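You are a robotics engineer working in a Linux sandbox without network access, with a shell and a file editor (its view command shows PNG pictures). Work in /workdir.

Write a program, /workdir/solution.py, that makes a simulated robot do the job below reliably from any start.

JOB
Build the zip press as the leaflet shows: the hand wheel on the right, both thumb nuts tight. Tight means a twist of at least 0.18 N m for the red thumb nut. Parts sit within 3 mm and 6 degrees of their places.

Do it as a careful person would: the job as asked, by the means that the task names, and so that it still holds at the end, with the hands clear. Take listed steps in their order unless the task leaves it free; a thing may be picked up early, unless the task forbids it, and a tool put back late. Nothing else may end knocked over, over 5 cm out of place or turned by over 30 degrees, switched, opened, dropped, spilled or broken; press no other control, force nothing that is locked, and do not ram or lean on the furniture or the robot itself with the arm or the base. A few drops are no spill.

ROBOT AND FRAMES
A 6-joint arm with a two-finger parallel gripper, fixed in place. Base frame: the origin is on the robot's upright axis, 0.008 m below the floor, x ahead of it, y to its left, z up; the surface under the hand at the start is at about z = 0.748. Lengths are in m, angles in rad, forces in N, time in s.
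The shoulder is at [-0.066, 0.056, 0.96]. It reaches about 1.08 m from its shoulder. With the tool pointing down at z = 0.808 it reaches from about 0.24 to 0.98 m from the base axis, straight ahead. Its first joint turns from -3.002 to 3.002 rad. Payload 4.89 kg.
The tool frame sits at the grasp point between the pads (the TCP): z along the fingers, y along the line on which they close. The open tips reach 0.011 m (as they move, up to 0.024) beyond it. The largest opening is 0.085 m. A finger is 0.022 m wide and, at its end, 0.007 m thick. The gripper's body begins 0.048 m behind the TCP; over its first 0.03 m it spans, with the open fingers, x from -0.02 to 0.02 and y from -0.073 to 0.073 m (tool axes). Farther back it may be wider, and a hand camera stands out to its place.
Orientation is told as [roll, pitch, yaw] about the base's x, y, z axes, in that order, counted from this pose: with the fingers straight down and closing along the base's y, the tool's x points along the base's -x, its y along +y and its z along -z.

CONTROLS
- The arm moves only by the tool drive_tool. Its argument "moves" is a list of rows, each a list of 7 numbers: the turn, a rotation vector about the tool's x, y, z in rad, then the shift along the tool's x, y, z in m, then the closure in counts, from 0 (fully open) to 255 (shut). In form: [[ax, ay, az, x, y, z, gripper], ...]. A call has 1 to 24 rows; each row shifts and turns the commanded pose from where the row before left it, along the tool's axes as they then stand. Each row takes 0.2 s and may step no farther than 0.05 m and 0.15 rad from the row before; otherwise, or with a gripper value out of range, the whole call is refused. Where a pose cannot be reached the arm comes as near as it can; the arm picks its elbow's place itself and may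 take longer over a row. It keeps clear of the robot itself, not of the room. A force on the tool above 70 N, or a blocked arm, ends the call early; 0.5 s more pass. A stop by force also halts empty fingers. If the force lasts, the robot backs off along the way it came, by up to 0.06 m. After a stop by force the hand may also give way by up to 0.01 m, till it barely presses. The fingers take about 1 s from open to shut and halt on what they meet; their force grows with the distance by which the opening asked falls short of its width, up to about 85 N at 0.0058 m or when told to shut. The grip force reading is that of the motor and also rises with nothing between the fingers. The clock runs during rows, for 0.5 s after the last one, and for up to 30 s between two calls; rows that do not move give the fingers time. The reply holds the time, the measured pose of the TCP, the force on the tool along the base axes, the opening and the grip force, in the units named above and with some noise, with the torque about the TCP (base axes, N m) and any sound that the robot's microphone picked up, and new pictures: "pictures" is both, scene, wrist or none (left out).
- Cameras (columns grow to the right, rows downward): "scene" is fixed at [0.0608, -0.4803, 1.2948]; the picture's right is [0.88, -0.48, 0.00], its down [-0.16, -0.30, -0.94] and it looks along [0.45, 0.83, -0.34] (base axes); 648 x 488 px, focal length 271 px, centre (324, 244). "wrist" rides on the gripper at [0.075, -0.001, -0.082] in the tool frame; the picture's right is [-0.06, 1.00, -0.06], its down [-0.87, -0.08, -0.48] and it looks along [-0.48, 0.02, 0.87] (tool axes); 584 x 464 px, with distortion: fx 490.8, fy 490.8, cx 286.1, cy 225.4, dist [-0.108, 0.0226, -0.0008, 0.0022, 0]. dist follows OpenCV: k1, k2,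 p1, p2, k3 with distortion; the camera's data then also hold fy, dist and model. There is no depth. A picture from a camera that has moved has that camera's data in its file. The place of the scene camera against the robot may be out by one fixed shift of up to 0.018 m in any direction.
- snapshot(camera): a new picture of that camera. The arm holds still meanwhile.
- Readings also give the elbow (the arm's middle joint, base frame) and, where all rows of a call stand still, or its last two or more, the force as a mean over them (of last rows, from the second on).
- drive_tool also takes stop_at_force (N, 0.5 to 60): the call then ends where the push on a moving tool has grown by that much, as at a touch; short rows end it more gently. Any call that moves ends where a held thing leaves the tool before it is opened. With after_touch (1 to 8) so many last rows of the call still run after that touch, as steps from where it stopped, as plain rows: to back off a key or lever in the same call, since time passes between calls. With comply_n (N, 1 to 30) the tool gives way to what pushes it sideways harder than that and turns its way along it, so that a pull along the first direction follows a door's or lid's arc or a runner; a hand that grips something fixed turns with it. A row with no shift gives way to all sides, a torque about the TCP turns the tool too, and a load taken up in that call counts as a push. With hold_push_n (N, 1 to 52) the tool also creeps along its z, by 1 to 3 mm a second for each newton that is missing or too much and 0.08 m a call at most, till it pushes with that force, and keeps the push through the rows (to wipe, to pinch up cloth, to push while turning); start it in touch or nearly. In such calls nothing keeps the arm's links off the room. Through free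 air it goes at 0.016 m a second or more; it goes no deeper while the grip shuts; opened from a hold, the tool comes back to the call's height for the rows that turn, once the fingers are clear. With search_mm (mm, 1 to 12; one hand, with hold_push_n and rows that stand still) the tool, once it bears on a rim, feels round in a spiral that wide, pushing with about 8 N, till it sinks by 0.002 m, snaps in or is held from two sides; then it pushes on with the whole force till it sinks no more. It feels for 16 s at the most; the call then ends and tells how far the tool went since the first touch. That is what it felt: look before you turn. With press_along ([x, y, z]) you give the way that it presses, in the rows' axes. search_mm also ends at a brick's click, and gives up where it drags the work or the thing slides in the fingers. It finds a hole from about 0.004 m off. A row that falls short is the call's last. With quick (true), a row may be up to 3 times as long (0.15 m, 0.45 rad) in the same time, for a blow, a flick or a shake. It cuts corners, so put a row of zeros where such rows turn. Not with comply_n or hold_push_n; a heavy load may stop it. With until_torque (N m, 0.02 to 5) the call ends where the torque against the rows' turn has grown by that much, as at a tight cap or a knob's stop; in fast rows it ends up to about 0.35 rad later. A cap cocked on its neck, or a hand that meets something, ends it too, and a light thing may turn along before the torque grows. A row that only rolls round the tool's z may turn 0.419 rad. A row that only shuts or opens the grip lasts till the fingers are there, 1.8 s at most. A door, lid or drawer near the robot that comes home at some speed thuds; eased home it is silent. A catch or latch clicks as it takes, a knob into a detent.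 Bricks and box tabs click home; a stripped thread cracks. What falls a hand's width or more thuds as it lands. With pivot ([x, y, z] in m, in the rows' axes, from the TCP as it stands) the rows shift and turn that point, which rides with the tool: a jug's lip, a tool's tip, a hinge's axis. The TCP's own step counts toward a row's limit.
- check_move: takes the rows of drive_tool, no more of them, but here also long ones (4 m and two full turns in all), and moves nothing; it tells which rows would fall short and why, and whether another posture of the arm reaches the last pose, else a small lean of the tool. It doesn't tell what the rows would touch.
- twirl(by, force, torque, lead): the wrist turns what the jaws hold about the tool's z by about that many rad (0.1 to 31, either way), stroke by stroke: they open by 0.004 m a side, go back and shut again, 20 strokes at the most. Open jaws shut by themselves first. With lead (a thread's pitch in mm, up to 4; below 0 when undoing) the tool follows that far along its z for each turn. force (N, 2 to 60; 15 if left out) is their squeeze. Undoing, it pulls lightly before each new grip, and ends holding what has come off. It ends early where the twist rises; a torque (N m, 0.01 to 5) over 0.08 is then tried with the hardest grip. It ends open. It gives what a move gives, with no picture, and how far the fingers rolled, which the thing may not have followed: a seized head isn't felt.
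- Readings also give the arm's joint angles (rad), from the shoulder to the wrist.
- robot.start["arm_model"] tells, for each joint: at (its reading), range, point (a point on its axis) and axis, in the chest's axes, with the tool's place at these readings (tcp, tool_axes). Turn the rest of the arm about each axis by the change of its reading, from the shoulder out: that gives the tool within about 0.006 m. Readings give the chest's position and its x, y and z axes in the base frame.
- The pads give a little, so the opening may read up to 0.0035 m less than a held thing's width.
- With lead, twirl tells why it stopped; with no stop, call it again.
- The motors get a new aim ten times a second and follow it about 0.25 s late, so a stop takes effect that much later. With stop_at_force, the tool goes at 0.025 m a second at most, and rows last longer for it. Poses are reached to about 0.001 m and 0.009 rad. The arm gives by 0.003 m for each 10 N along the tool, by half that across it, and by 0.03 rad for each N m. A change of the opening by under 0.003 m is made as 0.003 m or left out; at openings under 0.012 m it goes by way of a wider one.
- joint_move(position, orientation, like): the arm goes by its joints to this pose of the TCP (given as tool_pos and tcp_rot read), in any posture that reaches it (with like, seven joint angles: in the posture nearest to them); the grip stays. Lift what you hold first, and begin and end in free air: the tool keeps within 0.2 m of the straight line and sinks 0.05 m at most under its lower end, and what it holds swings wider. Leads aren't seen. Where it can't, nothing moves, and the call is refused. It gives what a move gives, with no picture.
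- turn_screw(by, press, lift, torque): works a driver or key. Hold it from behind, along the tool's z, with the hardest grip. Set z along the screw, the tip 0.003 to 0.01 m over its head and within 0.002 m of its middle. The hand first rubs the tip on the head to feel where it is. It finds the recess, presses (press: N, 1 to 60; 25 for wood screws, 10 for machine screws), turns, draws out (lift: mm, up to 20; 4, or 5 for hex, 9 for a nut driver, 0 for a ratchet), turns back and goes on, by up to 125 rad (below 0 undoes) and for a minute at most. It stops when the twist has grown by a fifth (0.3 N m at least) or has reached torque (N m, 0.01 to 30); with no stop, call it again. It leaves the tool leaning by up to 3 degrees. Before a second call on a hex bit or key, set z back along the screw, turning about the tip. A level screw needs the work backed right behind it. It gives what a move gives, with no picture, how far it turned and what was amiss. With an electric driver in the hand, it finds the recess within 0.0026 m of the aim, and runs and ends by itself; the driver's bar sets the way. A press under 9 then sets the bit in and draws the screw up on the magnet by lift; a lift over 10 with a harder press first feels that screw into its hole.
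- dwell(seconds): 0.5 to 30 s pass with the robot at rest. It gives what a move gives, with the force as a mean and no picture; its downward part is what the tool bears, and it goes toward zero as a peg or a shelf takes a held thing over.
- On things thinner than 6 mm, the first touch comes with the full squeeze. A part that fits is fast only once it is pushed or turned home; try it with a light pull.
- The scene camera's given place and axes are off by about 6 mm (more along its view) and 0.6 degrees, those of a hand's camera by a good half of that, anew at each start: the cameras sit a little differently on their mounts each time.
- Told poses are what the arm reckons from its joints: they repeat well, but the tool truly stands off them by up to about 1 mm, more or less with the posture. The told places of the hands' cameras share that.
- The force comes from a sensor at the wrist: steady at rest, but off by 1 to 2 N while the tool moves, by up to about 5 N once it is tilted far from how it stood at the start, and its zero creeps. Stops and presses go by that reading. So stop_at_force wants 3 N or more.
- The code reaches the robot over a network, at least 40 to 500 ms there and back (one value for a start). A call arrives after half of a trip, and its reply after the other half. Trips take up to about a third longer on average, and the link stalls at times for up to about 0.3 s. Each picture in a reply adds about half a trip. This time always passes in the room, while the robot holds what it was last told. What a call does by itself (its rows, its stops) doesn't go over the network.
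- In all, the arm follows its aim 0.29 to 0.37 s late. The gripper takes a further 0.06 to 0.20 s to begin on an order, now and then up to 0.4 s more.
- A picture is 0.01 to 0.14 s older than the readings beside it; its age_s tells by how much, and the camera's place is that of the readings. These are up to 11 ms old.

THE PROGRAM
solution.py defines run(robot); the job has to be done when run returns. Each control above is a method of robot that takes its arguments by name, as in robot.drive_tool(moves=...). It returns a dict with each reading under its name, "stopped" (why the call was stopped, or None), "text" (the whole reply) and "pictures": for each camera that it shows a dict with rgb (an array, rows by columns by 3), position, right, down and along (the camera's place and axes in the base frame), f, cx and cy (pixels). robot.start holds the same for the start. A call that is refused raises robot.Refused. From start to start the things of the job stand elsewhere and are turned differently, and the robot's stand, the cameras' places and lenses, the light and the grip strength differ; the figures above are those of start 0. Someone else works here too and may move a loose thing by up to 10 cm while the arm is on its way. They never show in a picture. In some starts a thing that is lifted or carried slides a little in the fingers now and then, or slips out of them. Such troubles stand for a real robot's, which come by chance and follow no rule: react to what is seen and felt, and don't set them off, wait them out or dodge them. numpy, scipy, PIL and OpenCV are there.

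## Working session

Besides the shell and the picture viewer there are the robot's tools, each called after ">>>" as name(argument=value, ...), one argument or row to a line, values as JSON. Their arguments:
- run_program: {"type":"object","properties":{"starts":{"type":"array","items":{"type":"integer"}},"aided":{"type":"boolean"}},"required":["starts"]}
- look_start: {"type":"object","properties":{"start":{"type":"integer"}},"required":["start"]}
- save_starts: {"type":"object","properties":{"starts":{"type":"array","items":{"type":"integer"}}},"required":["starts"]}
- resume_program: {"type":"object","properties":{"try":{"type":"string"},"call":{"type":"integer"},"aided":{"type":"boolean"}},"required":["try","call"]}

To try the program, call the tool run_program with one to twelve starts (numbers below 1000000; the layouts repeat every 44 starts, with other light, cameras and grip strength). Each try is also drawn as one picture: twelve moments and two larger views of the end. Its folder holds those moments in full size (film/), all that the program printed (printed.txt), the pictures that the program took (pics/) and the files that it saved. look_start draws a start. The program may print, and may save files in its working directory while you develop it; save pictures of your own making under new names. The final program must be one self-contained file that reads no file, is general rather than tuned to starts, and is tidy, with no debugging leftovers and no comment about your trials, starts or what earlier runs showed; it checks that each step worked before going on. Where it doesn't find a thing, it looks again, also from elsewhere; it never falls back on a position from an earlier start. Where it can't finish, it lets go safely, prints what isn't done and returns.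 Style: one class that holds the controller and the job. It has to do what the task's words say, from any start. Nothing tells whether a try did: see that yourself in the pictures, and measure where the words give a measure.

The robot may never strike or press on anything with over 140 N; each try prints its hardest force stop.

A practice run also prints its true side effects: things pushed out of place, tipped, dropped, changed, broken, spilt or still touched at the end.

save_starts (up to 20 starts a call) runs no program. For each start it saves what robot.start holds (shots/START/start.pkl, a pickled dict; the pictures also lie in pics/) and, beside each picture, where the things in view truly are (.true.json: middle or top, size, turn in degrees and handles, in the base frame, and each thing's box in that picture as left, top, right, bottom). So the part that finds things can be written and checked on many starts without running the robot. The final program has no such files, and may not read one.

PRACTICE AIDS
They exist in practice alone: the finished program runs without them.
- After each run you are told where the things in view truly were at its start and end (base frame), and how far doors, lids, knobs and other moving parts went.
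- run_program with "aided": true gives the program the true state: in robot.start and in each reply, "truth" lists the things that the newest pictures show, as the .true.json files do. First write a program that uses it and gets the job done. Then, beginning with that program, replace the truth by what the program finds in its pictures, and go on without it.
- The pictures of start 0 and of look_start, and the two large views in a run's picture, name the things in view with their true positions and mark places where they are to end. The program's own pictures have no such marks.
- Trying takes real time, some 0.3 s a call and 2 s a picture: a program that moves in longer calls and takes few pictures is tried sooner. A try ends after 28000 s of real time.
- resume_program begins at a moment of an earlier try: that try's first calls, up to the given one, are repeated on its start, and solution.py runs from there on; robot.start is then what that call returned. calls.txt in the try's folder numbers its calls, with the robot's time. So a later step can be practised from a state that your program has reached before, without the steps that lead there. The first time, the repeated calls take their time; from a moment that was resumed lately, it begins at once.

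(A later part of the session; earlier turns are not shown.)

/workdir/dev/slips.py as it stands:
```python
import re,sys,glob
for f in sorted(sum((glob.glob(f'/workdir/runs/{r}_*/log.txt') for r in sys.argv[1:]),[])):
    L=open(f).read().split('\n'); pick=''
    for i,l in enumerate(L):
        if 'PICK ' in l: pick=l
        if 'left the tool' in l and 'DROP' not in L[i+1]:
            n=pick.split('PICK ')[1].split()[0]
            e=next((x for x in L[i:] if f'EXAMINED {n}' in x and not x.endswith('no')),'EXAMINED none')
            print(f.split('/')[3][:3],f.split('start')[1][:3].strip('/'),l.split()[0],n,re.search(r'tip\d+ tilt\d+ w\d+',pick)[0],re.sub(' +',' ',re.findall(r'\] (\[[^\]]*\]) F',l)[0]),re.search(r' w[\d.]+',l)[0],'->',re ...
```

```bash
cd /workdir && ls runs | tail -12 && python3 dev/slips.py 022; cat dev/x_many.py; cat dev/lg.sh
```

```text
018_start67
018_start68
019_start65
020_start65
021_start65
022_start46
022_start50
022_start51
022_start60
022_start63
022_start65
022_start67
022 46 [494 nut tip0 tilt0 w25 [126.3 -92.4 51.3]  w20.4 ->   [ 105.8 -130.9 -0. ] yaw48 tip0
022 50 [486 shelf tip0 tilt0 w4 [-229.9 -16.6 97.5]  w0.0 ->   [-251.5 59.7 0. ] yaw55 tip0
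022 51 [138 nut tip0 tilt0 w26 [ -0.3 121.6 65.6]  w20.7 ->   [ 37.4 118.7 -0. ] yaw45 tip0
022 51 [161 nut tip0 tilt0 w26 [-110.7 122.5 36.5]  w20.7 ->   [-56.1 153.9 16.1] yaw50 tip180
022 51 [321 shelf tip0 tilt0 w4 [-408.8 85.1 73. ]  w0.0 ->   [-376. 110.2 0. ] yaw53 tip0
022 60 [301 bridge tip0 tilt0 w48 [ 228.3 -309.7 72.6]  w43.1 ->   [ 263.4 -299. -0. ] yaw45 tip0
022 63 [101 shelf tip0 tilt0 w4 [ 357.5 -209.1 72.9]  w0.0 ->   [ 342.7 -131.9 0.2] yaw86 tip0
022 63 [377 nut tip0 tilt0 w26 [-87.3 88.3 51.8]  w21.3 ->   [-117.2 24.5 16.3] yaw40 tip180
022 65 [101 shelf tip0 tilt0 w4 [161.5 127.6 70.2]  w0.0 ->   [ 75.8 151.1 -0.2] yaw-171 tip1
022 65 [415 nut tip0 tilt0 w26 [136.5 -63.6 52.1]  w20.5 ->   [166.2 -17.6 -0. ] yaw37 tip0
022 65 [580 nut tip0 tilt0 w26 [ 42.4 142.6 38.5]  w20.9 ->   [ 90.7 151.2 5.4] yaw-46 tip47
022 67 [556 nut tip0 tilt0 w26 [ 2.3 122.8 66.7]  w20.5 ->   [ 2.2 125.2 -0. ] yaw40 tip0


# ======== experiment: many ordinary carries, to see where parts end up when they happen to slip ========
def _many(s):
    global LIFT
    rng = np.random.default_rng(1); parts = [t for t in s.things if t.name in PARTS]
    parts = [t for t in parts if t.name != 'block'] + [t for t in parts if t.name == 'block'][:2]
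    for k in range(32):
        part = parts[k % 8]
        def act():
            [s.seek(t) for t in s.things if t.place is None and t.last is not None]
            if part.place is None: return True
            s.locate(part)
            with s.supposing([part], s.frame @ pose((rng.choice([-.4, .4]), rng.uniform(-.2, .2), 0))): T = s.parking(part)
            T = [t for t in T if gap(t.place, part.place)[0] > .12] or T
            g = s.plan(part, T)
            if g is None: s.press_down(part); raise RuntimeError('no plan')
            s.grip(part, g); s.carry(part, g.lift, g.target); return True
        s.persist('scramble', act, 4)
    return []
_Dev.leaflet_steps = _many
#!/bin/sh
# dev/lg.sh RUNDIR [from_call] [n]
grep -E "DROP|SEEK|EXAMINED|PICK|TROUBLE" $1/log.txt | awk -v f=${2:-0} '{n=substr($1,2)+0; if(n>=f) print}' | sed -E 's/ +/ /g; s/\[ /[/g; s/-> final.*/-> F/; s/TROUBLE the/T/' | grep -v "isn't in the fingers" | cut -c1-150 | head -${3:-40}
```

```bash
cd /workdir && cat src/h_job.py
```

```text
    # ------------------------------------------------------------ planning

    def grasps(self, part):
        """Yields the ways to take a part where it lies, the plainest first."""
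        kind, options = part.kind, []
        own_tilt = min(round(angle_between(part.place[:3, 2], Z) / DEG), 55)
        tilts = {sign * tilt for sign in SIDES for tilt in (0, 10, 20, 28, 35, 45, 55, own_tilt)}
        leans = {0, kind.lean, -kind.lean}
        for turn, pinch in product(range(kind.turns), kind.pinches):
            place = part.place @ turned(Z * 2 * np.pi * turn / kind.turns)
            slope = abs(place[2, :3] @ pinch.axis)
            if slope > (0.2 if kind.turns > 2 else 0.75):
                continue
            for side, tilt, lean, depth, play in product(SIDES, tilts, leans, pinch.depths, (0.012, 0.006)):
                cost = (pinch.cost + 6 * slope + abs(tilt) / 12 + abs(lean) / 4 + (pinch.depths[0] - depth) / 0.005
                        + 0.7 * (play < 0.01))
                options.append((cost, place, pinch, side, tilt, lean, depth, play))
        for cost, place, pinch, side, tilt, lean, depth, play in sorted(options, key=lambda option: option[0]):
            width, across = pinch.width * self.scale, side * place[:3, :3] @ pinch.axis
            along = rot(across * tilt * DEG) @ unit(across * across[2] - Z)
            pads = pose(apply(place, pinch.middle * self.scale), np.c_[np.cross(across, along), across, along])
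            back = pose(Z * (depth * self.scale - tip_reach(width)))
            yield Record(cost=cost, tool=pads @ turned(X * lean * DEG) @ back, hold=inv(pads @ back) @ place,
                         width=width, opening=min(width + play, FULL_OPENING))

    def room_to_take(self, part, grasp):
        """The least clearance while the hand comes to a part and shuts."""
        way = [grasp.tool @ pose(-Z * back) for back in np.linspace(0, APPROACH, 4)]
        room = 1
        for tool, width in [(tool, grasp.opening) for tool in way] + [(grasp.tool, grasp.width)]:
            room = min(room, self.room(tool, width, part))
            if room < MM:
                return room
        fouls = (room_between(fingers_at(width), tool, part.shape, part.place, MM) < 0
                 for tool in way for width in (grasp.width + 3 * MM, grasp.opening))
        return -1 if any(fouls) else room

    def way_out(self, part, grasp):
        """Shifts, straight up if that can be, that get a part free without its catching on anything; or None."""
        sides = [flat(angle) for angle in np.arange(8) * np.pi / 4]
        ways = ([[Z * LIFT]] + [[0.04 * Z + 0.02 * side] for side in sides]
                + [[Z * rise, Z * rise + 0.03 * side] for rise in (0.02, 0.004) for side in sides])
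        for way in ways:
            tools = [self.lifted(pose(shift) @ grasp.tool, 0) for shift in (0 * Z, *way, way[-1] + 0.035 * Z)]
            if all(self.room_for(part.shape, tool @ grasp.hold, MM, part) > -MM
                   and self.room(tool, grasp.width, part) > MM
                   for a, b in zip(tools, tools[1:]) for tool in steps(a, b, 0.009)):
                return [(tool - grasp.tool)[:3, 3] for tool in tools[1:-1]]
        return None

    def can_put(self, part, hold, width, target, lenient=False):
        """Whether the hand, holding a part so, can bring it to a target and let go of it there."""
        tool = pose(Z * lenient * target.tolerance / 2) @ target.place @ inv(hold)
        if angle_between(tool[:3, 2], -Z) > target.tilt + lenient * (DEG + target.tilt / 10):
            return False
        leaving = [(tool @ pose(-Z * back), width + 8 * MM) for back in (0, APPROACH / 2, APPROACH)]
        coming = [(pose(shift) @ tool, width) for shift in (*target.way, (0, 0, 0))]
        return all(self.room(there, min(opening, FULL_OPENING), part) > 0.5 * MM for there, opening in leaving + coming)

    def leads_on(self, part, target):
        """Whether a part at a target is upright, or can be turned nearer to that from there."""
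        if target.useful is None:
            with self.supposing([part], target.place):
                target.useful = bool(self.plan(part, self.parking(part, part.kind.ups[:target.rank])))
        return target.useful

    def plan(self, part, targets):
        """The best grasp that takes a part to one of the targets, or None. Targets are in order of preference."""
        best = None
        for grasp in self.grasps(part):
            if best and grasp.cost + targets[0].cost >= best.cost:
                break
            along = grasp.hold[2, :3]
            usable = [target for target in targets if -target.place[2, :3] @ along > np.cos(target.tilt)]
            joints = joints_for(self.arm, grasp.tool) if usable else None
            if joints is None or bite(part.shape, grasp.hold, grasp.width) < LEAST_BITE:
                continue
            grasp.cost += 0.15 * abs(joints[5]) + 2 * self.distrust(grasp.tool, grasp.tool @ pose(-Z * APPROACH))
            if best and grasp.cost + usable[0].cost >= best.cost:
                continue
            room = self.room_to_take(part, grasp)
            grasp.lift = self.way_out(part, grasp) if room > MM else None
            if grasp.lift is None:
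                continue
            grasp.target = next((target for target in usable if self.can_put(part, grasp.hold, grasp.width, target)
                                 and self.leads_on(part, target)), None)
            if grasp.target:
                tool = grasp.target.place @ inv(grasp.hold)
                grasp.cost += (grasp.target.cost + max(0, 6 - room / MM) ** 2 / 8 + self.distrust(tool)
                               + 0.15 * abs(joints_for(self.arm, tool)[5]))
                if best is None or grasp.cost < best.cost:
                    best = grasp
        return best

    def parking(self, part, ups=None):
        """Targets on free spots of the table within easy reach: upright if that can be, else nearer to it."""
        spots = [apply(self.frame, (x, y, 0)) for x in np.arange(-0.35, 0.36, 0.035)
                 for y in np.arange(-0.27, 0.15, 0.035)]
        spots = np.array([spot for spot in spots if 0.42 < norm((spot - self.arm.base)[:2]) < 0.8])
        others = np.vstack([apply(thing.place, thing.shape.points[::5])[:, :2]
                            for thing in self.around(self.frame[:3, 3], 1, part)])
        free = norm(spots[:, None, :2] - others).min(1) - norm(np.ptp(part.shape.points, axis=0)) / 2
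        now = self.tool if part is self.held else part.place
        costs = 30 * np.maximum(0.08 - free, 0) + 2 * norm(spots - self.frame[:3, 3]) + 2 * norm(spots - now[:3, 3])
        targets = []
        for _ in range(3):
            k = costs.argmin()
            for (rank, up), angle in product(enumerate(ups or part.kind.ups), np.arange(8) * np.pi / 4):
                place = turned(Z * angle) @ standing(part.shape, up)
                place = pose(spots[k] - centre(part.shape, place) * [1, 1, 0]) @ place
                if free[k] > 0.02:
                    targets.append(Record(place=place, way=[Z * LIFT], tilt=STEEPEST_TILT, force=5, final=False,
                                          threaded=False, tolerance=5 * MM, rank=rank, useful=None if rank else True,
                                          cost=costs[k] + 12 * rank))
            costs[norm(spots - spots[k]) < 0.1] = np.inf
        return sorted(targets, key=lambda target: target.cost)

    # ------------------------------------------------------------ handling

    def measure_hold(self):
        """Measures how the held part sits between the fingers; tells whether it is seen there."""
        part, view = self.held, self.look()
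        view.clear, results = view.inside, []
        screens = [(fingers_at(self.width), view.tool), *self.screens(view.tool[:3, 3])]
        for x, z, turn in ((0, 0, 0), (0, 4, 0), (4, 0, 0), (-4, 0, 0), (0, 8, 0), (0, 13, 0),
                           (0, 0, 1), (0, 6, -1), (0, 2, 10), (0, 2, -10)):
            guess = view.tool @ pose((x * MM, 0, z * MM), rot(Y * turn * DEG)) @ self.hold
            spread = [0.003, 0.0005, 0.003, 0.01, 0.1 if turn else 0, 0.01]
            place, match = fit([view], part.shape, guess, spread, (14, 9, 6, 4, 2), screens, view.tool[:3, :3])
            results.append((place, match - 0.04 * bool(turn)))
        place, match = max(results, key=lambda result: result[1])
        if match > 0.35:
            self.hold = inv(view.tool) @ place
        return match > 0.35

    def grip(self, part, grasp):
        """Brings the hand to a part, with a last look on the way, and shuts it."""
        self.closure = closure_for(grasp.opening)
        self.travel(grasp.tool @ pose(-Z * APPROACH))
        view, points = self.look(), inner_points(part.shape.solids, part.place)
        if in_view(view, points, self.screens(points[0], part)).mean() > 0.4:
            seen = self.match(part, [view], [part.place], (0.002, 0.002, 0, 0, 0, 0.02 * (part.kind.turns < 3)))
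            if seen.match < 0.3:
                raise RuntimeError(f'the {part.kind.label} is no longer where it was')
            grasp.tool, part.place = seen.place @ inv(part.place) @ grasp.tool, seen.place
        self.move([grasp.tool], 0.005, stop_at_force=6)
        self.set_jaws(grasp.width - SQUEEZE)
        self.held, self.hold, self.held_width, part.place = part, grasp.hold, grasp.width, None
        if abs(self.width - grasp.width) > 2.5 * MM:
            self.bad_poses.append(grasp.tool)
            self.let_go(part, grasp.opening)
            raise RuntimeError(f"the fingers didn't get a proper hold of the {part.kind.label}")
        self.measure_hold()

    def let_go(self, part, opening):
        """Opens the fingers a little and draws them back from a part."""
        part.place = part.last = self.tool @ self.hold
        self.held = None
        self.set_jaws(min(opening, FULL_OPENING))
        self.move([self.aim @ pose(-Z * APPROACH)], 0.012)

    def lower(self, part, target):
        """Brings the held part along a target's way till it bears on its seat, feeling for it if it sticks."""
        self.travel(pose(target.way[0]) @ target.place @ inv(self.hold))
        for x, y in ((0, 0), (0, 0), (1, 1), (-1, -1), (1, -1), (-1, 1)):
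            unseen = not self.measure_hold() and target.final
            off_axis = target.threaded and abs(self.hold[0, 3]) > 1.5 * MM
            if unseen or off_axis or not self.can_put(part, self.hold, self.held_width, target, lenient=True):
                raise RuntimeError(f'the {part.kind.label} has shifted too far in the fingers')
            tool = pose(self.frame[:3, :3] @ (x * MM, y * MM, 0)) @ target.place @ inv(self.hold)
            way = [pose(shift) @ tool for shift in target.way]
            self.move(way[:1], 0.01)
            if self.drive(way[1:] or way, 0.005, stop_at_force=target.force):
                self.drive([pose(-Z * 4 * MM) @ tool], 0.003 if target.force > 8 else 0.0015,
                           stop_at_force=target.force)
                if (self.tool @ self.hold)[2, 3] - target.place[2, 3] < target.tolerance:
                    return
            self.move([there for there in way[::-1] if there[2, 3] > self.aim[2, 3] + MM] or way[:1], 0.01)
        self.bad_poses.append(target.place @ inv(self.hold))
        raise RuntimeError(f"the {part.kind.label} doesn't go down into its place")

    def screw_on(self, nut, target):
        """Turns the held nut down its stud till it is tight, and then tries it once more."""
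        rolled, stops, grip = 0, 0, self.hold[2, 3]
        height = (self.tool @ self.hold)[2, 3] - target.place[2, 3]
        self.held, nut.place, nut.last = None, target.place, target.place
        for _ in range(8):
            self.take_readings(self.robot.twirl(by=31, force=15, torque=TIGHTENING_TORQUE, lead=PITCH / MM))
            self.reset_aim()
            self.closure = closure_for(self.width)
            rolled += abs(self.reply.get('fingers rolled', 0))
            left = height - PITCH * rolled / (2 * np.pi)
            stops = stops + 1 if 'rose to the torque' in self.reply['text'] else 0
            if stops == 2 or left < -5 * PITCH or self.width < self.held_width - SQUEEZE:
                break
            upright = rot(Z * heading(-self.tool[:3, 0])) @ DOWN
            self.drive([pose(target.place[:3, 3] + Z * (grip + max(left - PITCH, 0)), upright)], 0.002, stop_at_force=8)
        self.move([pose(Z * APPROACH) @ self.aim], 0.012)
        if stops < 2:
            raise RuntimeError("the thumb nut doesn't come tight")

    def carry(self, part, lift, target):
        """Lifts the held part and puts it down at a target."""
        self.move([pose(shift) @ self.aim for shift in lift], 0.005, stop_at_force=20)
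        self.lower(part, target)
        if target.threaded:
            self.screw_on(part, target)
        else:
            self.let_go(part, self.held_width + 8 * MM)
            part.place = part.last = target.place

    def press_down(self, part):
        """Presses lightly, with shut fingers, on the top of a part that is tipped up, so that it settles."""
        points = apply(part.place, part.shape.points)
        top = points[points[:, 2] > points[:, 2].max() - 2 * MM].mean(0) + Z * tip_reach(0)
        for turn in np.arange(4) * np.pi / 2:
            tool = pose(top, rot(Z * (heading(part.place[:3, 0]) + turn)) @ DOWN)
            above, below = pose(Z * 0.03) @ tool, pose(-Z * 0.012) @ tool
            if min(self.room(there, 0, part) for there in (above, tool, below)) > MM:
                self.set_jaws(0)
                self.travel(above)
                self.drive([below], 0.002, stop_at_force=4)
                self.move([above], 0.01)
                return

    def inspect(self, part, target):
        """Looks where a part has come to sit on the press, from more sides if one picture leaves a doubt."""
        points = inner_points(part.shape.solids, target.place)
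        view = self.look_at(points, 0.22, 65, heading(-self.tool[:3, 0]), self.screens(points[0], part))
        seen = self.match(part, [view] if view else [], [target.place], (0.0005, 0.0005, 0.003, 0, 0, 0))
        if seen.match > LIKELY and overhang(part.shape, seen.place, target.place) < 1.5 * MM:
            part.place = target.place
        elif not self.examine(part, target.place):
            part.place = None

    def sits(self, part, target):
        return part.place is not None and overhang(part.shape, part.place, target.place) < 2 * MM

    def recover(self):
        """Gets the hand empty and clear after something went wrong. A part that is stuck is left where it is."""
        self.drive([self.raised(self.aim, 0.13)], 0.005, stop_at_force=20)
        if self.held and self.reply['stopped']:
            self.let_go(self.held, self.width + 8 * MM)
        elif self.held:
            self.set_aside(self.held)

    def set_aside(self, part):
        """Puts the held part down by feel, on a free spot if there is one."""
        for target in self.parking(part) + self.parking(part, [-self.hold[2, :3]]):
            above = pose(Z * 0.06) @ target.place @ inv(self.hold)
            if self.can_put(part, self.hold, self.width, target, lenient=True) and (route := self.route(above)):
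                self.move(route, CARRYING_PACE)
                break
        self.drive([pose(-Z * (self.height_of(self.aim) + 0.01)) @ self.aim], 0.003, stop_at_force=5)
        self.let_go(part, self.width + 0.012)

    # ------------------------------------------------------------ the job

    def leaflet_steps(self):
        """The parts' places in the leaflet's order, each with the way that leads into it and the push it may take."""
        def step(name, where, place, way, force):
            return Record(name=name, label=f'{where} {KINDS[name].label}'.strip(), tilt=KINDS[name].tilt, force=force,
                          place=self.frame @ pose(np.array(place) * MM * self.scale), final=True, useful=True, cost=0,
                          threaded=name == 'nut', tolerance=THREAD if name == 'nut' else 1.5 * MM,
                          way=[self.frame[:3, :3] @ (0, y, z) * MM * self.scale for y, z in way])

        job, sides = [], (('left', -1), ('right', 1))
        for level, foot, roller in (('lower', PLATE_TOP, 'silver'), ('upper', PLATE_TOP + BLOCK_HEIGHT, 'orange')):
            rise = POST_TOP - foot
            job += [step('block', f'{level} {word}', (POST_X * side, 0, foot), [(0, rise + 22), (0, rise + 3)], 12)
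                    for word, side in sides]
            job.append(step(roller, '', (0, 0, foot + AXLE_IN_BLOCK), [(0, rise + 18), (0, 15)], 12))
        seat = POST_TOP - BRIDGE_UNDER
        job.append(step('bridge', '', (0, 0, seat), [(0, 40), (0, 18)], 12))
        job += [step('nut', word, (POST_X * side, -POST_Y * side, seat + BRIDGE_TOP), [(0, 25), (0, 10)], 6)
                for word, side in sides]
        return job + [step('shelf', '', (0, PIN_Y, PLATE_TOP), [(-20, 35), (-20, 23.5), (0, 23.5)], 6)]

    def next_move(self, target, preferred=None):
        """The part to move next on the way to a step, and the grasp for it if there is one."""
        loose = [thing for thing in self.things if thing.loose and thing.name in PARTS]
        parts = [part for part in loose if part.name == target.name]
        if all(part.place is None for part in parts):
            self.locate(parts[0])
        parts = sorted((part for part in parts if part.place is not None),
                       key=lambda part: (part is not preferred, gap(part.place, self.frame)[0]))
        loose = [other for other in loose if other.place is not None]
        in_the_way = [other for other in loose if other.name != target.name and any(
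            room_between(parts[0].shape, pose(shift) @ target.place, other.shape, other.place, 0.01) < 3 * MM
            for shift in (*target.way, (0, 0, 0)))]
        if not in_the_way:
            for part in parts:
                if grasp := self.plan(part, [target]):
                    return part, grasp
        parts = in_the_way or parts
        for part in parts:
            if grasp := self.plan(part, self.parking(part)):
                return part, grasp
        return self.freeing_move(parts[0])

    def freeing_move(self, part):
        """The neighbour to put aside, and the grasp for it, if neighbours keep a part from being taken."""
        others = [other for other in self.around(part.place[:3, 3], 0.15, part) if other.loose and other.name in PARTS]
        others.sort(key=lambda other: room_between(part.shape, part.place, other.shape, other.place, 0.1))
        with self.supposing(others, None):
            helps = others and self.plan(part, self.parking(part))
        for other in others if helps else []:
            if grasp := self.plan(other, self.parking(other)):
                return other, grasp
        return part, None

    def advance(self, target):
        """Makes one move toward a step; tells whether the step is then done."""
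        for thing in self.things:
            if thing.place is None and thing.last is not None:
                self.seek(thing)
        for part in self.things:
            if part.loose and part.name == target.name and not target.threaded and self.sits(part, target):
                part.loose = False
                return True
        meant, grasp = self.next_move(target)
        self.locate(meant, grasp and heading(-grasp.tool[:3, 0]))
        part, grasp = self.next_move(target, meant)
        if part is not meant:
            return False
        if grasp is None:
            self.press_down(part)
            raise RuntimeError(f"the {part.kind.label} can't be taken as it lies")
        x, y, z = apply(inv(target.place), part.place[:3, 3])
        self.grip(part, grasp)
        if grasp.target.threaded and np.hypot(x, y) < 2 * MM and abs(z) < THREAD:
            self.screw_on(part, target)
        else:
            self.carry(part, grasp.lift, grasp.target)
        if grasp.target.final:
            self.inspect(part, target)
            if not self.sits(part, target):
                raise RuntimeError(f"the {part.kind.label} isn't seen in its place")
            part.loose = False
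        return grasp.target.final

    def persist(self, label, action, tries):
        """Repeats an action till it succeeds, getting clear after each mishap; gives up if one mishap keeps coming."""
        mishaps = []
        for _ in range(tries):
            try:
                if mishaps:
                    self.recover()
                if action():
                    return True
                mishaps = []
            except (RuntimeError, self.robot.Refused) as mishap:
                print(f'{label}: {mishap}')
                mishaps.append(str(mishap))
                if mishaps.count(mishaps[-1]) == 5:
                    break
        return False

    def withdraw(self):
        self.recover()
        self.closure = 0
        return self.drive([self.raised(self.aim, 0.25)], 0.03)

    def build(self):
        if not self.persist('survey', self.survey, 3):
            print('Not done: the work could not be surveyed, so no part is fitted.')
            return
        job = self.leaflet_steps()
        while job and self.persist(job[0].label, lambda: self.advance(job[0]), 24):
            job.pop(0)
        self.persist('withdrawing', self.withdraw, 3)
        print('Not done: ' + ', '.join(step.label for step in job) if job else 'The zip press is built.')


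def run(robot):
    ZipPressBuilder(robot).build()
```

```bash
cd /workdir && cat src/g_control.py
```

```text
class ZipPressBuilder:
    """Drives the robot and builds the press. A step that goes wrong raises RuntimeError and is tried anew."""

    def __init__(self, robot):
        self.robot = robot
        self.arm = read_arm(robot.start)
        self.take_readings(robot.start)
        self.home, self.aim, self.aim_checks = self.tool, self.tool.copy(), 1
        self.closure = closure_for(self.width)
        self.told_mount = inv(self.tool) @ told_camera(robot.start['pictures']['wrist'])
        self.mount_error = np.eye(4)
        self.shapes = {name: make_shape(kind.solids, kind.step) for name, kind in KINDS.items()}
        self.scale, self.frame, self.table = 1.0, None, TABLE_GUESS
        self.things, self.bad_poses = [], []
        self.held, self.hold, self.held_width, self.carrying_height = None, None, 0, SAFE_HEIGHT

    # ------------------------------------------------------------ what stands where

    def add_thing(self, name, place=None, shape=None, loose=False):
        thing = Record(name=name, kind=KINDS.get(name), shape=shape or self.shapes[name], place=place, last=place,
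                       loose=loose, rest=None)
        self.things.append(thing)
        return thing

    def around(self, point, radius, *leave_out):
        """The things that come within a radius of a point."""
        return [thing for thing in self.things if thing.place is not None
                and not any(thing is other for other in leave_out)
                and norm(thing.shape.points[::9] - apply(inv(thing.place), point)).min() < radius]

    @contextmanager
    def supposing(self, things, place):
        """Lets things count as being at another place, or nowhere, for a while."""
        places = [thing.place for thing in things]
        for thing in things:
            thing.place = place
        yield
        for thing, true_place in zip(things, places):
            thing.place = true_place

    def screens(self, point, *leave_out):
        """The shapes and poses of the things that may hide a point."""
        return [(thing.shape, thing.place) for thing in self.around(point, 0.12, *leave_out)]

    def room_for(self, shape, place, enough, *leave_out):
        """The clearance between a shape and all things, or enough if it is more."""
        reach = norm(np.ptp(shape.points, axis=0)) / 2 + enough + 0.03
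        for thing in self.around(centre(shape, place), reach + 0.1, *leave_out):
            if -lowest(thing.shape, -thing.place) + enough > lowest(shape, place):
                enough = room_between(shape, place, thing.shape, thing.place, enough)
        return enough

    def room(self, tool, width, *leave_out, enough=0.01):
        """The fingers' clearance at a tool pose; below 0 also where the rest of the robot has none or can't reach."""
        if min(lowest(fingers_at(width), tool) - 1.5 * MM, lowest(hand_shape(), tool) - 8 * MM) < self.table:
            return -1
        joints = joints_for(self.arm, tool)
        if joints is None:
            return -1
        links = arm_at(self.arm, joints)[1]
        if links[:, 2].min() - LINK_RADIUS < self.table:
            return -1
        if self.frame is not None:
            x, y, _ = apply(inv(self.frame) @ tool, hand_shape().points).T
            if x.min() < WORK_X[0] or x.max() > WORK_X[1] or y.max() > WORK_Y[1]:
                return -1
        for thing in self.around(links[-3], 0.3):
            if distance(thing.shape, apply(inv(thing.place), links)).min() < LINK_RADIUS:
                return -1
        return min(self.room_for(fingers_at(width), tool, enough, *leave_out),
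                   self.room_for(hand_shape(), tool, enough + 5 * MM, *leave_out) - 5 * MM)

    # ------------------------------------------------------------ moving

    def take_readings(self, reply):
        self.tool = pose(reply['tool_pos'], Rotation.from_euler('xyz', reply['tcp_rot']).as_matrix() @ DOWN)
        self.width, self.reply = reply['gripper_width'], reply

    def reset_aim(self):
        """Takes the commanded pose from the readings, after a call that ended at a place of its own."""
        self.aim, self.aim_checks = self.tool.copy(), 1

    def check_load(self):
        """Notices from the readings when the held part has gone."""
        part = self.held
        if part and self.width < max(self.held_width - SQUEEZE, 0) + 1.3 * MM:
            part.last, self.held = self.tool @ self.hold, None
            self.reset_aim()
            raise RuntimeError(f"the {part.kind.label} isn't in the fingers")

    def drive(self, goals, pace, **options):
        """Moves through tool poses in straight lines, pace metres a row; tells whether it got to the end."""
        rows, here = [], self.aim
        for goal in goals:
            for there in steps(here, goal, pace):
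                step, here = inv(here) @ there, there
                rows.append([*rotvec(step[:3, :3]), *step[:3, 3], self.closure])
        for first in range(0, len(rows), 24):
            self.take_readings(self.robot.drive_tool(moves=np.array(rows[first:first + 24]).tolist(), **options))
            self.check_load()
            if self.reply['stopped'] or 'out of reach' in self.reply['text']:
                self.reset_aim()
                return False
        off, askew = gap(here, self.tool)
        if off > 0.01 or askew > 0.06:
            self.reset_aim()
            return False
        self.aim = here
        if not options:
            self.aim_checks += 1
            error = inv(here) @ self.tool
            self.aim = here @ nudge(np.r_[error[:3, 3], rotvec(error[:3, :3])] / min(self.aim_checks, 5))
        return True

    def move(self, goals, pace=FREE_PACE, **options):
        if not self.drive(goals, pace, **options):
            self.bad_poses.append(goals[-1])
            raise RuntimeError(f"a move ended early ({self.reply['stopped'] or 'it fell short'})")

    def set_jaws(self, opening):
        self.closure = closure_for(opening)
        self.take_readings(self.robot.drive_tool(moves=[[0, 0, 0, 0, 0, 0, self.closure]]))

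    def lifted(self, tool, rise):
        """A tool pose that is so much higher, drawn in toward the robot as far as its reach demands."""
        inward = unit((self.arm.base - tool[:3, 3]) * [1, 1, 0])
        poses = (pose(Z * rise + inward * shift) @ tool for shift in np.arange(0, 0.2, 0.005))
        return next((there for there in poses if joints_for(self.arm, there) is not None), pose(Z * rise) @ tool)

    def height_of(self, tool):
        """How high the hand and its load are over the table at a tool pose."""
        return min(lowest(fingers_at(0), tool), lowest(fingers_at(FULL_OPENING), tool), lowest(hand_shape(), tool),
                   lowest(self.held.shape, tool @ self.hold) if self.held else np.inf) - self.table

    def raised(self, tool, height):
        return self.lifted(tool, max(height - self.height_of(tool), 0))

    def room_in_transit(self, tool):
        """The clearance of the hand and its load at a tool pose."""
        width = max(self.width, FULL_OPENING * (1 - self.closure / 255))
        load = self.room_for(self.held.shape, tool @ self.hold, 0.02) if self.held else 1
        return min(load, self.room(tool, width, enough=0.02))

    def hurdles(self, line, floor):
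        """A line of tool poses, each brought to a height at which it and its neighbours are clear; or None."""
        def at(tool, height):
            return self.lifted(tool, height - self.height_of(tool)) if self.held else self.raised(tool, height)

        heights = []
        for tool in line:
            clear = (height for height in np.arange(floor, 0.36, 0.015) if self.room_in_transit(at(tool, height)) > 0.015)
            heights.append(next(clear, None))
            if heights[-1] is None:
                return None
        return [at(tool, max(heights[max(k - 1, 0):k + 2])) for k, tool in enumerate(line)]

    def routes(self, goal):
        """Yields free ways to a goal, as tool poses: the direct one, then some that bow out to the sides."""
        lower_end = min(self.height_of(self.aim), self.height_of(goal), SAFE_HEIGHT)
        floor = max(self.carrying_height, lower_end) if self.held else SAFE_HEIGHT
        first, last = (joints_for(self.arm, self.raised(tool, floor), 0) for tool in (self.aim, goal))
        if first is None or last is None:
            return
        aside = unit(np.cross(Z, (goal - self.aim)[:3, 3]))
        for bow in (0, 0.08, -0.08, 0.16, -0.16, 0.24, -0.24) if self.held else (0,):
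            length = np.hypot(gap(self.aim, goal)[0], np.pi * bow)
            count = int(max(length / (0.02 if self.held else 0.036), np.abs(last - first).max() / 0.12))
            line = [pose(aside * bow * np.sin(np.pi * share)) @ arm_at(self.arm, first + share * (last - first))[0]
                    for share in np.linspace(0, 1, count + 2)]
            if over := self.hurdles(line, floor):
                legs = [(over, 0.01)] + [(steps(end, top, 0.02), min(self.room_in_transit(end), 0.01) - MM)
                                         for end, top in ((self.aim, over[0]), (goal, over[-1]))]
                if all(self.room_in_transit(tool) > least for leg, least in legs for tool in leg):
                    yield over + [goal]

    def route(self, goal):
        """The free way to a goal that is shortest and lowest, so that a load has least far to fall; or None."""
        def risk(tools):
            return sum(gap(a, b)[0] * (self.height_of(b) + 0.03) for a, b in zip([self.aim] + tools, tools))

        return min(self.routes(goal), key=risk, default=None)

    def travel(self, goal):
        route = self.route(goal)
        if route is None:
            self.bad_poses.append(goal)
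            raise RuntimeError('there is no free way for the hand')
        self.move(route, CARRYING_PACE if self.held else FREE_PACE)

    def distrust(self, *tools):
        """A cost for tool poses near those where something went wrong before."""
        gaps = [gap(tool, bad) for tool in tools for bad in self.bad_poses]
        return sum(off < 0.008 and askew < 0.1 for off, askew in gaps)

    # ------------------------------------------------------------ looking

    def look(self):
        """A picture from the wrist, with the fingers masked out."""
        view = make_view(self.robot.snapshot(camera='wrist')['pictures']['wrist'])
        view.tool, view.width = view.told @ inv(self.told_mount), self.width
        self.place_camera(view)
        return view

    def place_camera(self, view):
        view.camera = view.told @ self.mount_error
        fingers = outline(view, fingers_at(view.width).solids, view.tool)
        view.clear = view.inside & (1 - cv2.dilate(fingers, np.ones((13, 13), np.uint8)))

    def look_at(self, points, away, dip, way=None, screens=()):
        """A picture of points from so far away, dipped and headed as nearly as may be as asked (default: outward)."""
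        points = np.atleast_2d(points)
        target, options = points.mean(0), []
        way = heading(target - self.arm.base) if way is None else way
        for turn, slope in product(np.arange(-180, 180, 30) * DEG, np.arange(40, 91, 10) * DEG):
            along, right = flat(way + turn) * np.cos(slope) - Z * np.sin(slope), flat(way + turn + np.pi / 2)
            camera = pose(target - along * away, np.c_[right, np.cross(along, right), along])
            tool = camera @ inv(self.told_mount @ self.mount_error)
            if joints_for(self.arm, tool) is not None:
                hidden = 1 - in_sight(camera[:3, 3], points, screens).mean()
                options.append((0.5 * abs(turn) + abs(slope - dip * DEG) + 4 * hidden + self.distrust(tool), tool))
        self.closure = 0
        for _, tool in sorted(options, key=lambda option: option[0]):
            if self.room(tool, FULL_OPENING, enough=0.03) > 0.025 and (route := self.route(tool)):
                self.move(route)
                return self.look()
        return None

    def resize(self, factor):
        self.scale *= factor
        for name in {'frame', 'rest', *PARTS}:
            self.shapes[name] = scaled(self.shapes[name], factor)

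    def outlooks(self):
        """Yields a picture of the scene camera, then pictures all round from where the hand is."""
        yield make_view(self.robot.snapshot(camera='scene')['pictures']['scene'])
        above = self.raised(self.home, 0.42)
        for turn in (0, 80, 160, -80, -160):
            if route := self.route(above @ turned(Z * turn * DEG)):
                self.move(route)
                yield self.look()

    def frame_in(self, view, spot):
        """Seeks the frame near a spot in a view from above, and enters its pose and size; tells whether it is there."""
        kind, shape, eye = KINDS['frame'], self.shapes['frame'], view.camera[:3, 3]
        fits = [(None, 0)]
        for height in (-0.045, -0.015, 0.015):
            grid = level_grid(pose(np.r_[spot[:2], self.table + height]), (-0.3, 0.3), (-0.3, 0.3), 0.003)
            for poses in islice(candidates([view], kind, shape, [np.eye(4)], grid), 2):
                fits += [fit([view], shape, place @ flip, [0.02, 0.02, 0.02, 0, 0, 0.2], (12, 9, 9, 6, 4, 3))
                         for place in poses[:2] for flip in (np.eye(4), pose(-0.04 * Y, rot(Z * np.pi)))]
        place, match = max(fits, key=lambda result: result[1])
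        if match < 0.45 or in_view(view, apply(place, shape.points)).mean() < 0.7:
            return False
        factor = (eye[2] - self.table) / (eye[2] - place[2, 3])
        self.frame = pose(eye + factor * (place[:3, 3] - eye), place[:3, :3])
        self.resize(factor)
        return True

    def find_frame(self):
        """Looks down on dark green patches of about the frame's size till one is the frame; gives that view."""
        foot = np.r_[self.arm.base[:2], self.table]
        grid = level_grid(pose(foot + 0.015 * Z), (-1, 1), (-1, 1), 0.005)
        for outlook in self.outlooks():
            areas = [area for area in coloured_areas([outlook], grid, KINDS['frame'].colour, 0.02)
                     if 0.4 < norm(area.mean(0) - foot) < 0.95]
            areas.sort(key=lambda area: abs(np.log(len(area) * grid.cell ** 2 / FRAME_AREA))
                       + 2 * np.median(sample(outlook.hsv, pixels(outlook, area))[:, 2]))
            for area in areas[:2]:
                view = self.look_at(area.mean(0), 0.5, 75)
                if view and self.frame_in(view, area.mean(0)):
                    return view
        raise RuntimeError('the press frame is nowhere to be seen')

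    def calibrate(self, views):
        """Fits the frame's pose and size together with the wrist camera's true seat."""
        stiffness = np.diag(1 / np.r_[[0.005] * 3, [0.01] * 3, [1] * 3, 1e-7, 1e-7, 1, 1] ** 2)
        total = np.zeros(13)
        for reach in (12, 12, 9, 9, 6, 6, 4, 4, 3, 3, 2, 2, 2):
            normal, side = stiffness.copy(), -stiffness @ total
            for terms in measure(views, self.shapes['frame'], self.frame, reach):
                slopes = np.c_[terms.by_camera, terms.by_pose]
                normal += slopes.T @ (slopes * terms.weight[:, None])
                side += slopes.T @ (terms.weight * terms.offset)
            step = np.linalg.solve(normal, side)
            total += step
            self.mount_error, self.frame = self.mount_error @ nudge(step[:6]), self.frame @ nudge(step[6:12])
            self.resize(1 + step[12])
            for view in views:
                self.place_camera(view)
        if agreement(measure(views, self.shapes['frame'], self.frame, 2)) < 0.45:
            raise RuntimeError("the pictures of the frame don't agree")
        self.table = self.frame[2, 3]

    def overview(self, turn=0):
        """Pictures of the whole work area from high up."""
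        spots = [apply(self.frame, (x, y, 0)) for k, x in enumerate((-0.36, -0.12, 0.12, 0.36))
                 for y in (0.23, 0.03, -0.17)[::(-1) ** k]]
        if norm(spots[-1] - self.tool[:3, 3]) < norm(spots[0] - self.tool[:3, 3]):
            spots.reverse()
        return [view for spot in spots
                if (view := self.look_at(spot, 0.55, 80, heading(spot - self.arm.base) + turn * DEG))]

    def find_fixtures(self, views):
        """Enters the frame, the leaflet and any big coloured thing, such as a carton, as what to keep clear of."""
        self.things = []
        self.add_thing('frame', self.frame)
        grid, fits = level_grid(self.frame, WORK_X, (0.06, WORK_Y[1]), 0.003), [(None, 0, None)]
        for poses in islice(candidates(views, KINDS['leaflet'], self.shapes['leaflet'], [np.eye(4)], grid), 2):
            shown = best_views(views, apply(poses[0], self.shapes['leaflet'].points), (), 6)
            for size, shift in product(np.arange(0.9, 1.12, 0.02), (-0.02, 0, 0.02)):
                shape, guess = scaled(self.shapes['leaflet'], size), poses[0] @ pose(X * shift)
                fits.append((*fit(shown, shape, guess, [0.03, 0.03, 0, 0, 0, 0.05], (12, 5, 2)), shape))
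        place, match, shape = max(fits, key=lambda result: result[1])
        if match > 0.35:
            self.add_thing('leaflet', place, shape)
        for area in coloured_areas(views, level_grid(self.frame, WORK_X, WORK_Y, 0.004), STRONG_COLOUR, 0.09):
            if norm(area - self.frame[:3, 3]).min() > 0.03:
                corners = (area[ConvexHull(area[:, :2]).vertices] - area.mean(0)) / MM
                solid = np.vstack([corners + shift for shift in box((-10, 10), (-10, 10), (0, 220))])
                self.add_thing('carton', pose(area.mean(0)), make_shape([solid], 15))

    def survey(self):
        """Calibrates the camera on the frame and finds all that stands around it."""
        self.things, self.frame, self.mount_error = [], None, np.eye(4)
        views = [self.find_frame()] + self.overview()
        self.calibrate(views)
        self.find_fixtures(views)
        back = heading(self.frame[:3, 1])
        close = [self.look_at(apply(self.frame, (x, y, 0.05)), 0.26, dip, back + way * DEG)
                 for x, y, way, dip in ((0, 0.03, -90, 60), (0, -0.02, 0, 90), (0.05, 0.02, 0, 50),
                                        (-0.02, -0.04, 75, 60), (0, -0.02, 150, 70))]
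        self.calibrate(views + [view for view in close if view])
        self.things[0].place = self.frame
        self.find_loose_things(views)
        return True

    def find_loose_things(self, views):
        """Enters the parts and the tumbler. Glass is hard to see, so loads are carried low only if it is found."""
        grid = level_grid(self.frame, WORK_X, WORK_Y, 0.002)
        for name in (*PARTS, 'tumbler'):
            thing = self.add_thing(name, loose=True)
            found = self.enter(thing, self.sightings(thing, views, [grid], self.stances(thing)[:1]), LIKELY)
            if found and name == 'tumbler':
                self.carrying_height = LIFT

    # ------------------------------------------------------------ finding loose things

    def grid_about(self, point, radius, height=0):
        middle = pose(np.r_[point[:2], self.table + height * MM * self.scale])
        return level_grid(middle, (-radius, radius), (-radius, radius), 0.002)

    def stances(self, thing):
        """The ways in which a thing can lie on a level top, the usual one first."""
        on_rest = [pose(Z * AXLE_ON_REST * MM * self.scale)] if thing.name in ROLLERS else []
        return on_rest + [standing(thing.shape, up) for up in thing.kind.ups]

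    def is_vacant(self, thing, place):
        """Whether a thing could lie at a pose without being inside another."""
        points = inner_points(thing.shape.solids, place)
        return all(np.mean(distance(other.shape, apply(inv(other.place), points)) < 0) < 0.1
                   for other in self.around(points[0], 0.2, thing, thing.rest))

    def match(self, thing, views, guesses, spread=(0.005, 0.005, 0, 0, 0, 0.2)):
        """A sighting: the pose, near one of the guesses, in which the views show a thing best, and how well they do."""
        screens = self.screens(centre(thing.shape, guesses[0]), thing)
        views = best_views(views, inner_points(thing.shape.solids, guesses[0]), screens, 3)
        place, match = max((fit(views, thing.shape, guess, spread, (9, 6, 4, 2), screens) for guess in guesses),
                           key=lambda result: evidence(measure(views, thing.shape, result[0], 2, screens)))
        points = inner_points(thing.shape.solids[thing.kind.tinted], place)
        return Record(place=place, match=match * min(1, colour_share(views, thing.kind.colour, points, screens) / 0.6))

    def match_askew(self, thing, views, seeds):
        """A sighting of a thing that may lean on others: poses scattered round the best ones so far are fitted."""
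        chance, size = np.random.default_rng(0), norm(np.ptp(thing.shape.points, axis=0))
        middle = pose(centre(thing.shape, np.eye(4)))
        scatter = np.repeat([0.003 + 0.04 * size, 0.12 + 0.02 / size], 3)
        fits = [fit(views, thing.shape, seed, ANY_WAY, (20, 14, 9, 5, 2)) for seed in seeds]
        for share in (1, 1, 1, 0.7, 0.7, 0.4, 0.2):
            fits.sort(key=lambda result: -result[1])
            if fits[0][1] < 0.75 or share < 0.3:
                for place in [place for place, _ in fits[:4]] * 4 + seeds * 3:
                    guess = place @ middle @ nudge(share * scatter * chance.normal(size=6)) @ inv(middle)
                    fits.append(fit(views, thing.shape, guess, ANY_WAY, (20, 14, 9, 5, 2)))
        place = max(fits, key=lambda result: result[1] * self.is_vacant(thing, result[0]))[0]
        flips = [place @ middle @ turned(axis * np.pi) @ inv(middle) for axis in (0 * Z, X, Y, Z)]
        return self.match(thing, views, flips, ANY_WAY)

    def sightings(self, thing, views, grids, stances=None):
        """What looks like a thing at the likeliest vacant spots of some grids, best first; ends at a certain one."""
        found = []
        for number, grid in enumerate(grids):
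            spots = candidates(views, thing.kind, thing.shape, stances or self.stances(thing), grid)
            free = ([guess for guess in guesses if self.is_vacant(thing, guess)] for guesses in islice(spots, 40))
            for guesses in islice(filter(None, free), 2 if number else 5):
                sighting = self.match(thing, views, guesses)
                if self.is_vacant(thing, sighting.place):
                    sighting.match += 0.1 * (thing.last is not None and gap(sighting.place, thing.last)[0] < 0.004)
                    if sighting.match > CERTAIN:
                        return [sighting]
                    found.append(sighting)
        return sorted(found, key=lambda sighting: -sighting.match)

    def enter(self, thing, sightings, needed):
        """Takes the first sighting as a thing's place if it is good enough; a roller at its rest's height is on it."""
        if not sightings or sightings[0].match < needed:
            return False
        place = sightings[0].place
        if thing.name in ROLLERS:
            level = unit(np.cross(Z, place[:3, 0]))
            place = pose(place[:3, 3], np.c_[place[:3, 0], level, np.cross(place[:3, 0], level)])
            rest = pose(-Z * AXLE_ON_REST * MM * self.scale) @ place
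            if abs(rest[2, 3] - self.table) < 0.1 * MM and abs(rest[2, 0]) < 0.001:
                thing.rest = thing.rest or self.add_thing('rest', loose=True)
                thing.rest.place = rest
        thing.place = thing.last = place
        return True

    def check_others(self, views, part, point):
        """Finds anew the other loose things near a point that the views should show and don't."""
        for thing in self.around(point, 0.15, part):
            points = inner_points(thing.shape.solids, thing.place)
            screens = self.screens(points[0], thing)
            if not thing.loose or sum(in_view(view, points, screens).mean() for view in views) < 1:
                continue
            if self.match(thing, views, [thing.place], (0.001, 0.001, 0, 0, 0, 0.01)).match < LIKELY:
                found = self.enter(thing, self.sightings(thing, views, [self.grid_about(points.mean(0), 0.1)]), LIKELY)
                if not found and thing.name in PARTS:
                    thing.place = None

    def look_round(self, points, away, screens=()):
        """Pictures of points from three sides."""
        outward = heading(np.atleast_2d(points).mean(0) - self.arm.base)
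        return [view for turn, dip in ((-80, 62), (0, 85), (80, 62))
                if (view := self.look_at(points, away, dip, outward + turn * DEG, screens))]

    def examine(self, part, hint):
        """Looks closely whether a part lies near a pose, level or askew, and enters its place if so."""
        points = inner_points(part.shape.solids, hint)
        views = self.look_round(points, 0.27, self.screens(points[0], part))
        self.check_others(views, part, points.mean(0))
        found = self.sightings(part, views, [self.grid_about(points.mean(0), 0.06, top) for top in (0, PLATE_TOP)])
        if not found or found[0].match < CERTAIN:
            askew = self.match_askew(part, views, [hint] + [sighting.place for sighting in found[:2]])
            askew.match -= 0.07
            found = sorted(found + [askew] * self.is_vacant(part, askew.place), key=lambda sighting: -sighting.match)
        return self.enter(part, found, LIKELY)

    def searches(self, part):
        """Yields views and grids: round where a part was last, then of the whole table from two directions."""
        if part.last is not None:
            spot = np.r_[centre(part.shape, part.last)[:2], self.table]
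            yield self.look_round(spot, 0.42), self.grid_about(spot, 0.22)
        for turn in (0, 60):
            yield self.overview(turn), level_grid(self.frame, WORK_X, WORK_Y, 0.0025)

    def seek(self, part):
        """Looks for a part that has gone, on the table and on the press; tells whether it is found."""
        part.place = None
        on_press = [self.grid_about(self.frame[:3, 3], 0.12, height) for height in range(PLATE_TOP, STUD_TOP, 20)]
        for views, grid in self.searches(part):
            hints = self.sightings(part, views, [grid, *on_press])
            if any(self.examine(part, hint.place) for hint in hints[:2] if hint.match > 0.15):
                return True
        part.last = None
        return False

    def locate(self, part, way=None):
        """Measures a loose part from close by, and seeks it if it has gone."""
        if part.place is not None:
            points = inner_points(part.shape.solids, part.place)
            view = self.look_at(points, 0.25, 70, way, self.screens(points[0], part))
            if view is None:
                return
            found = self.sightings(part, [view], [self.grid_about(points.mean(0), 0.13)])
            if found and gap(found[0].place, part.place)[0] < 0.01 and self.enter(part, found, CERTAIN):
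                self.check_others([view], part, points.mean(0))
                return
            hint = max(found + [self.match(part, [view], [part.place])], key=lambda sighting: sighting.match)
            if self.examine(part, hint.place):
                return
        if not self.seek(part):
            raise RuntimeError(f'the {part.kind.label} is nowhere to be seen')
```

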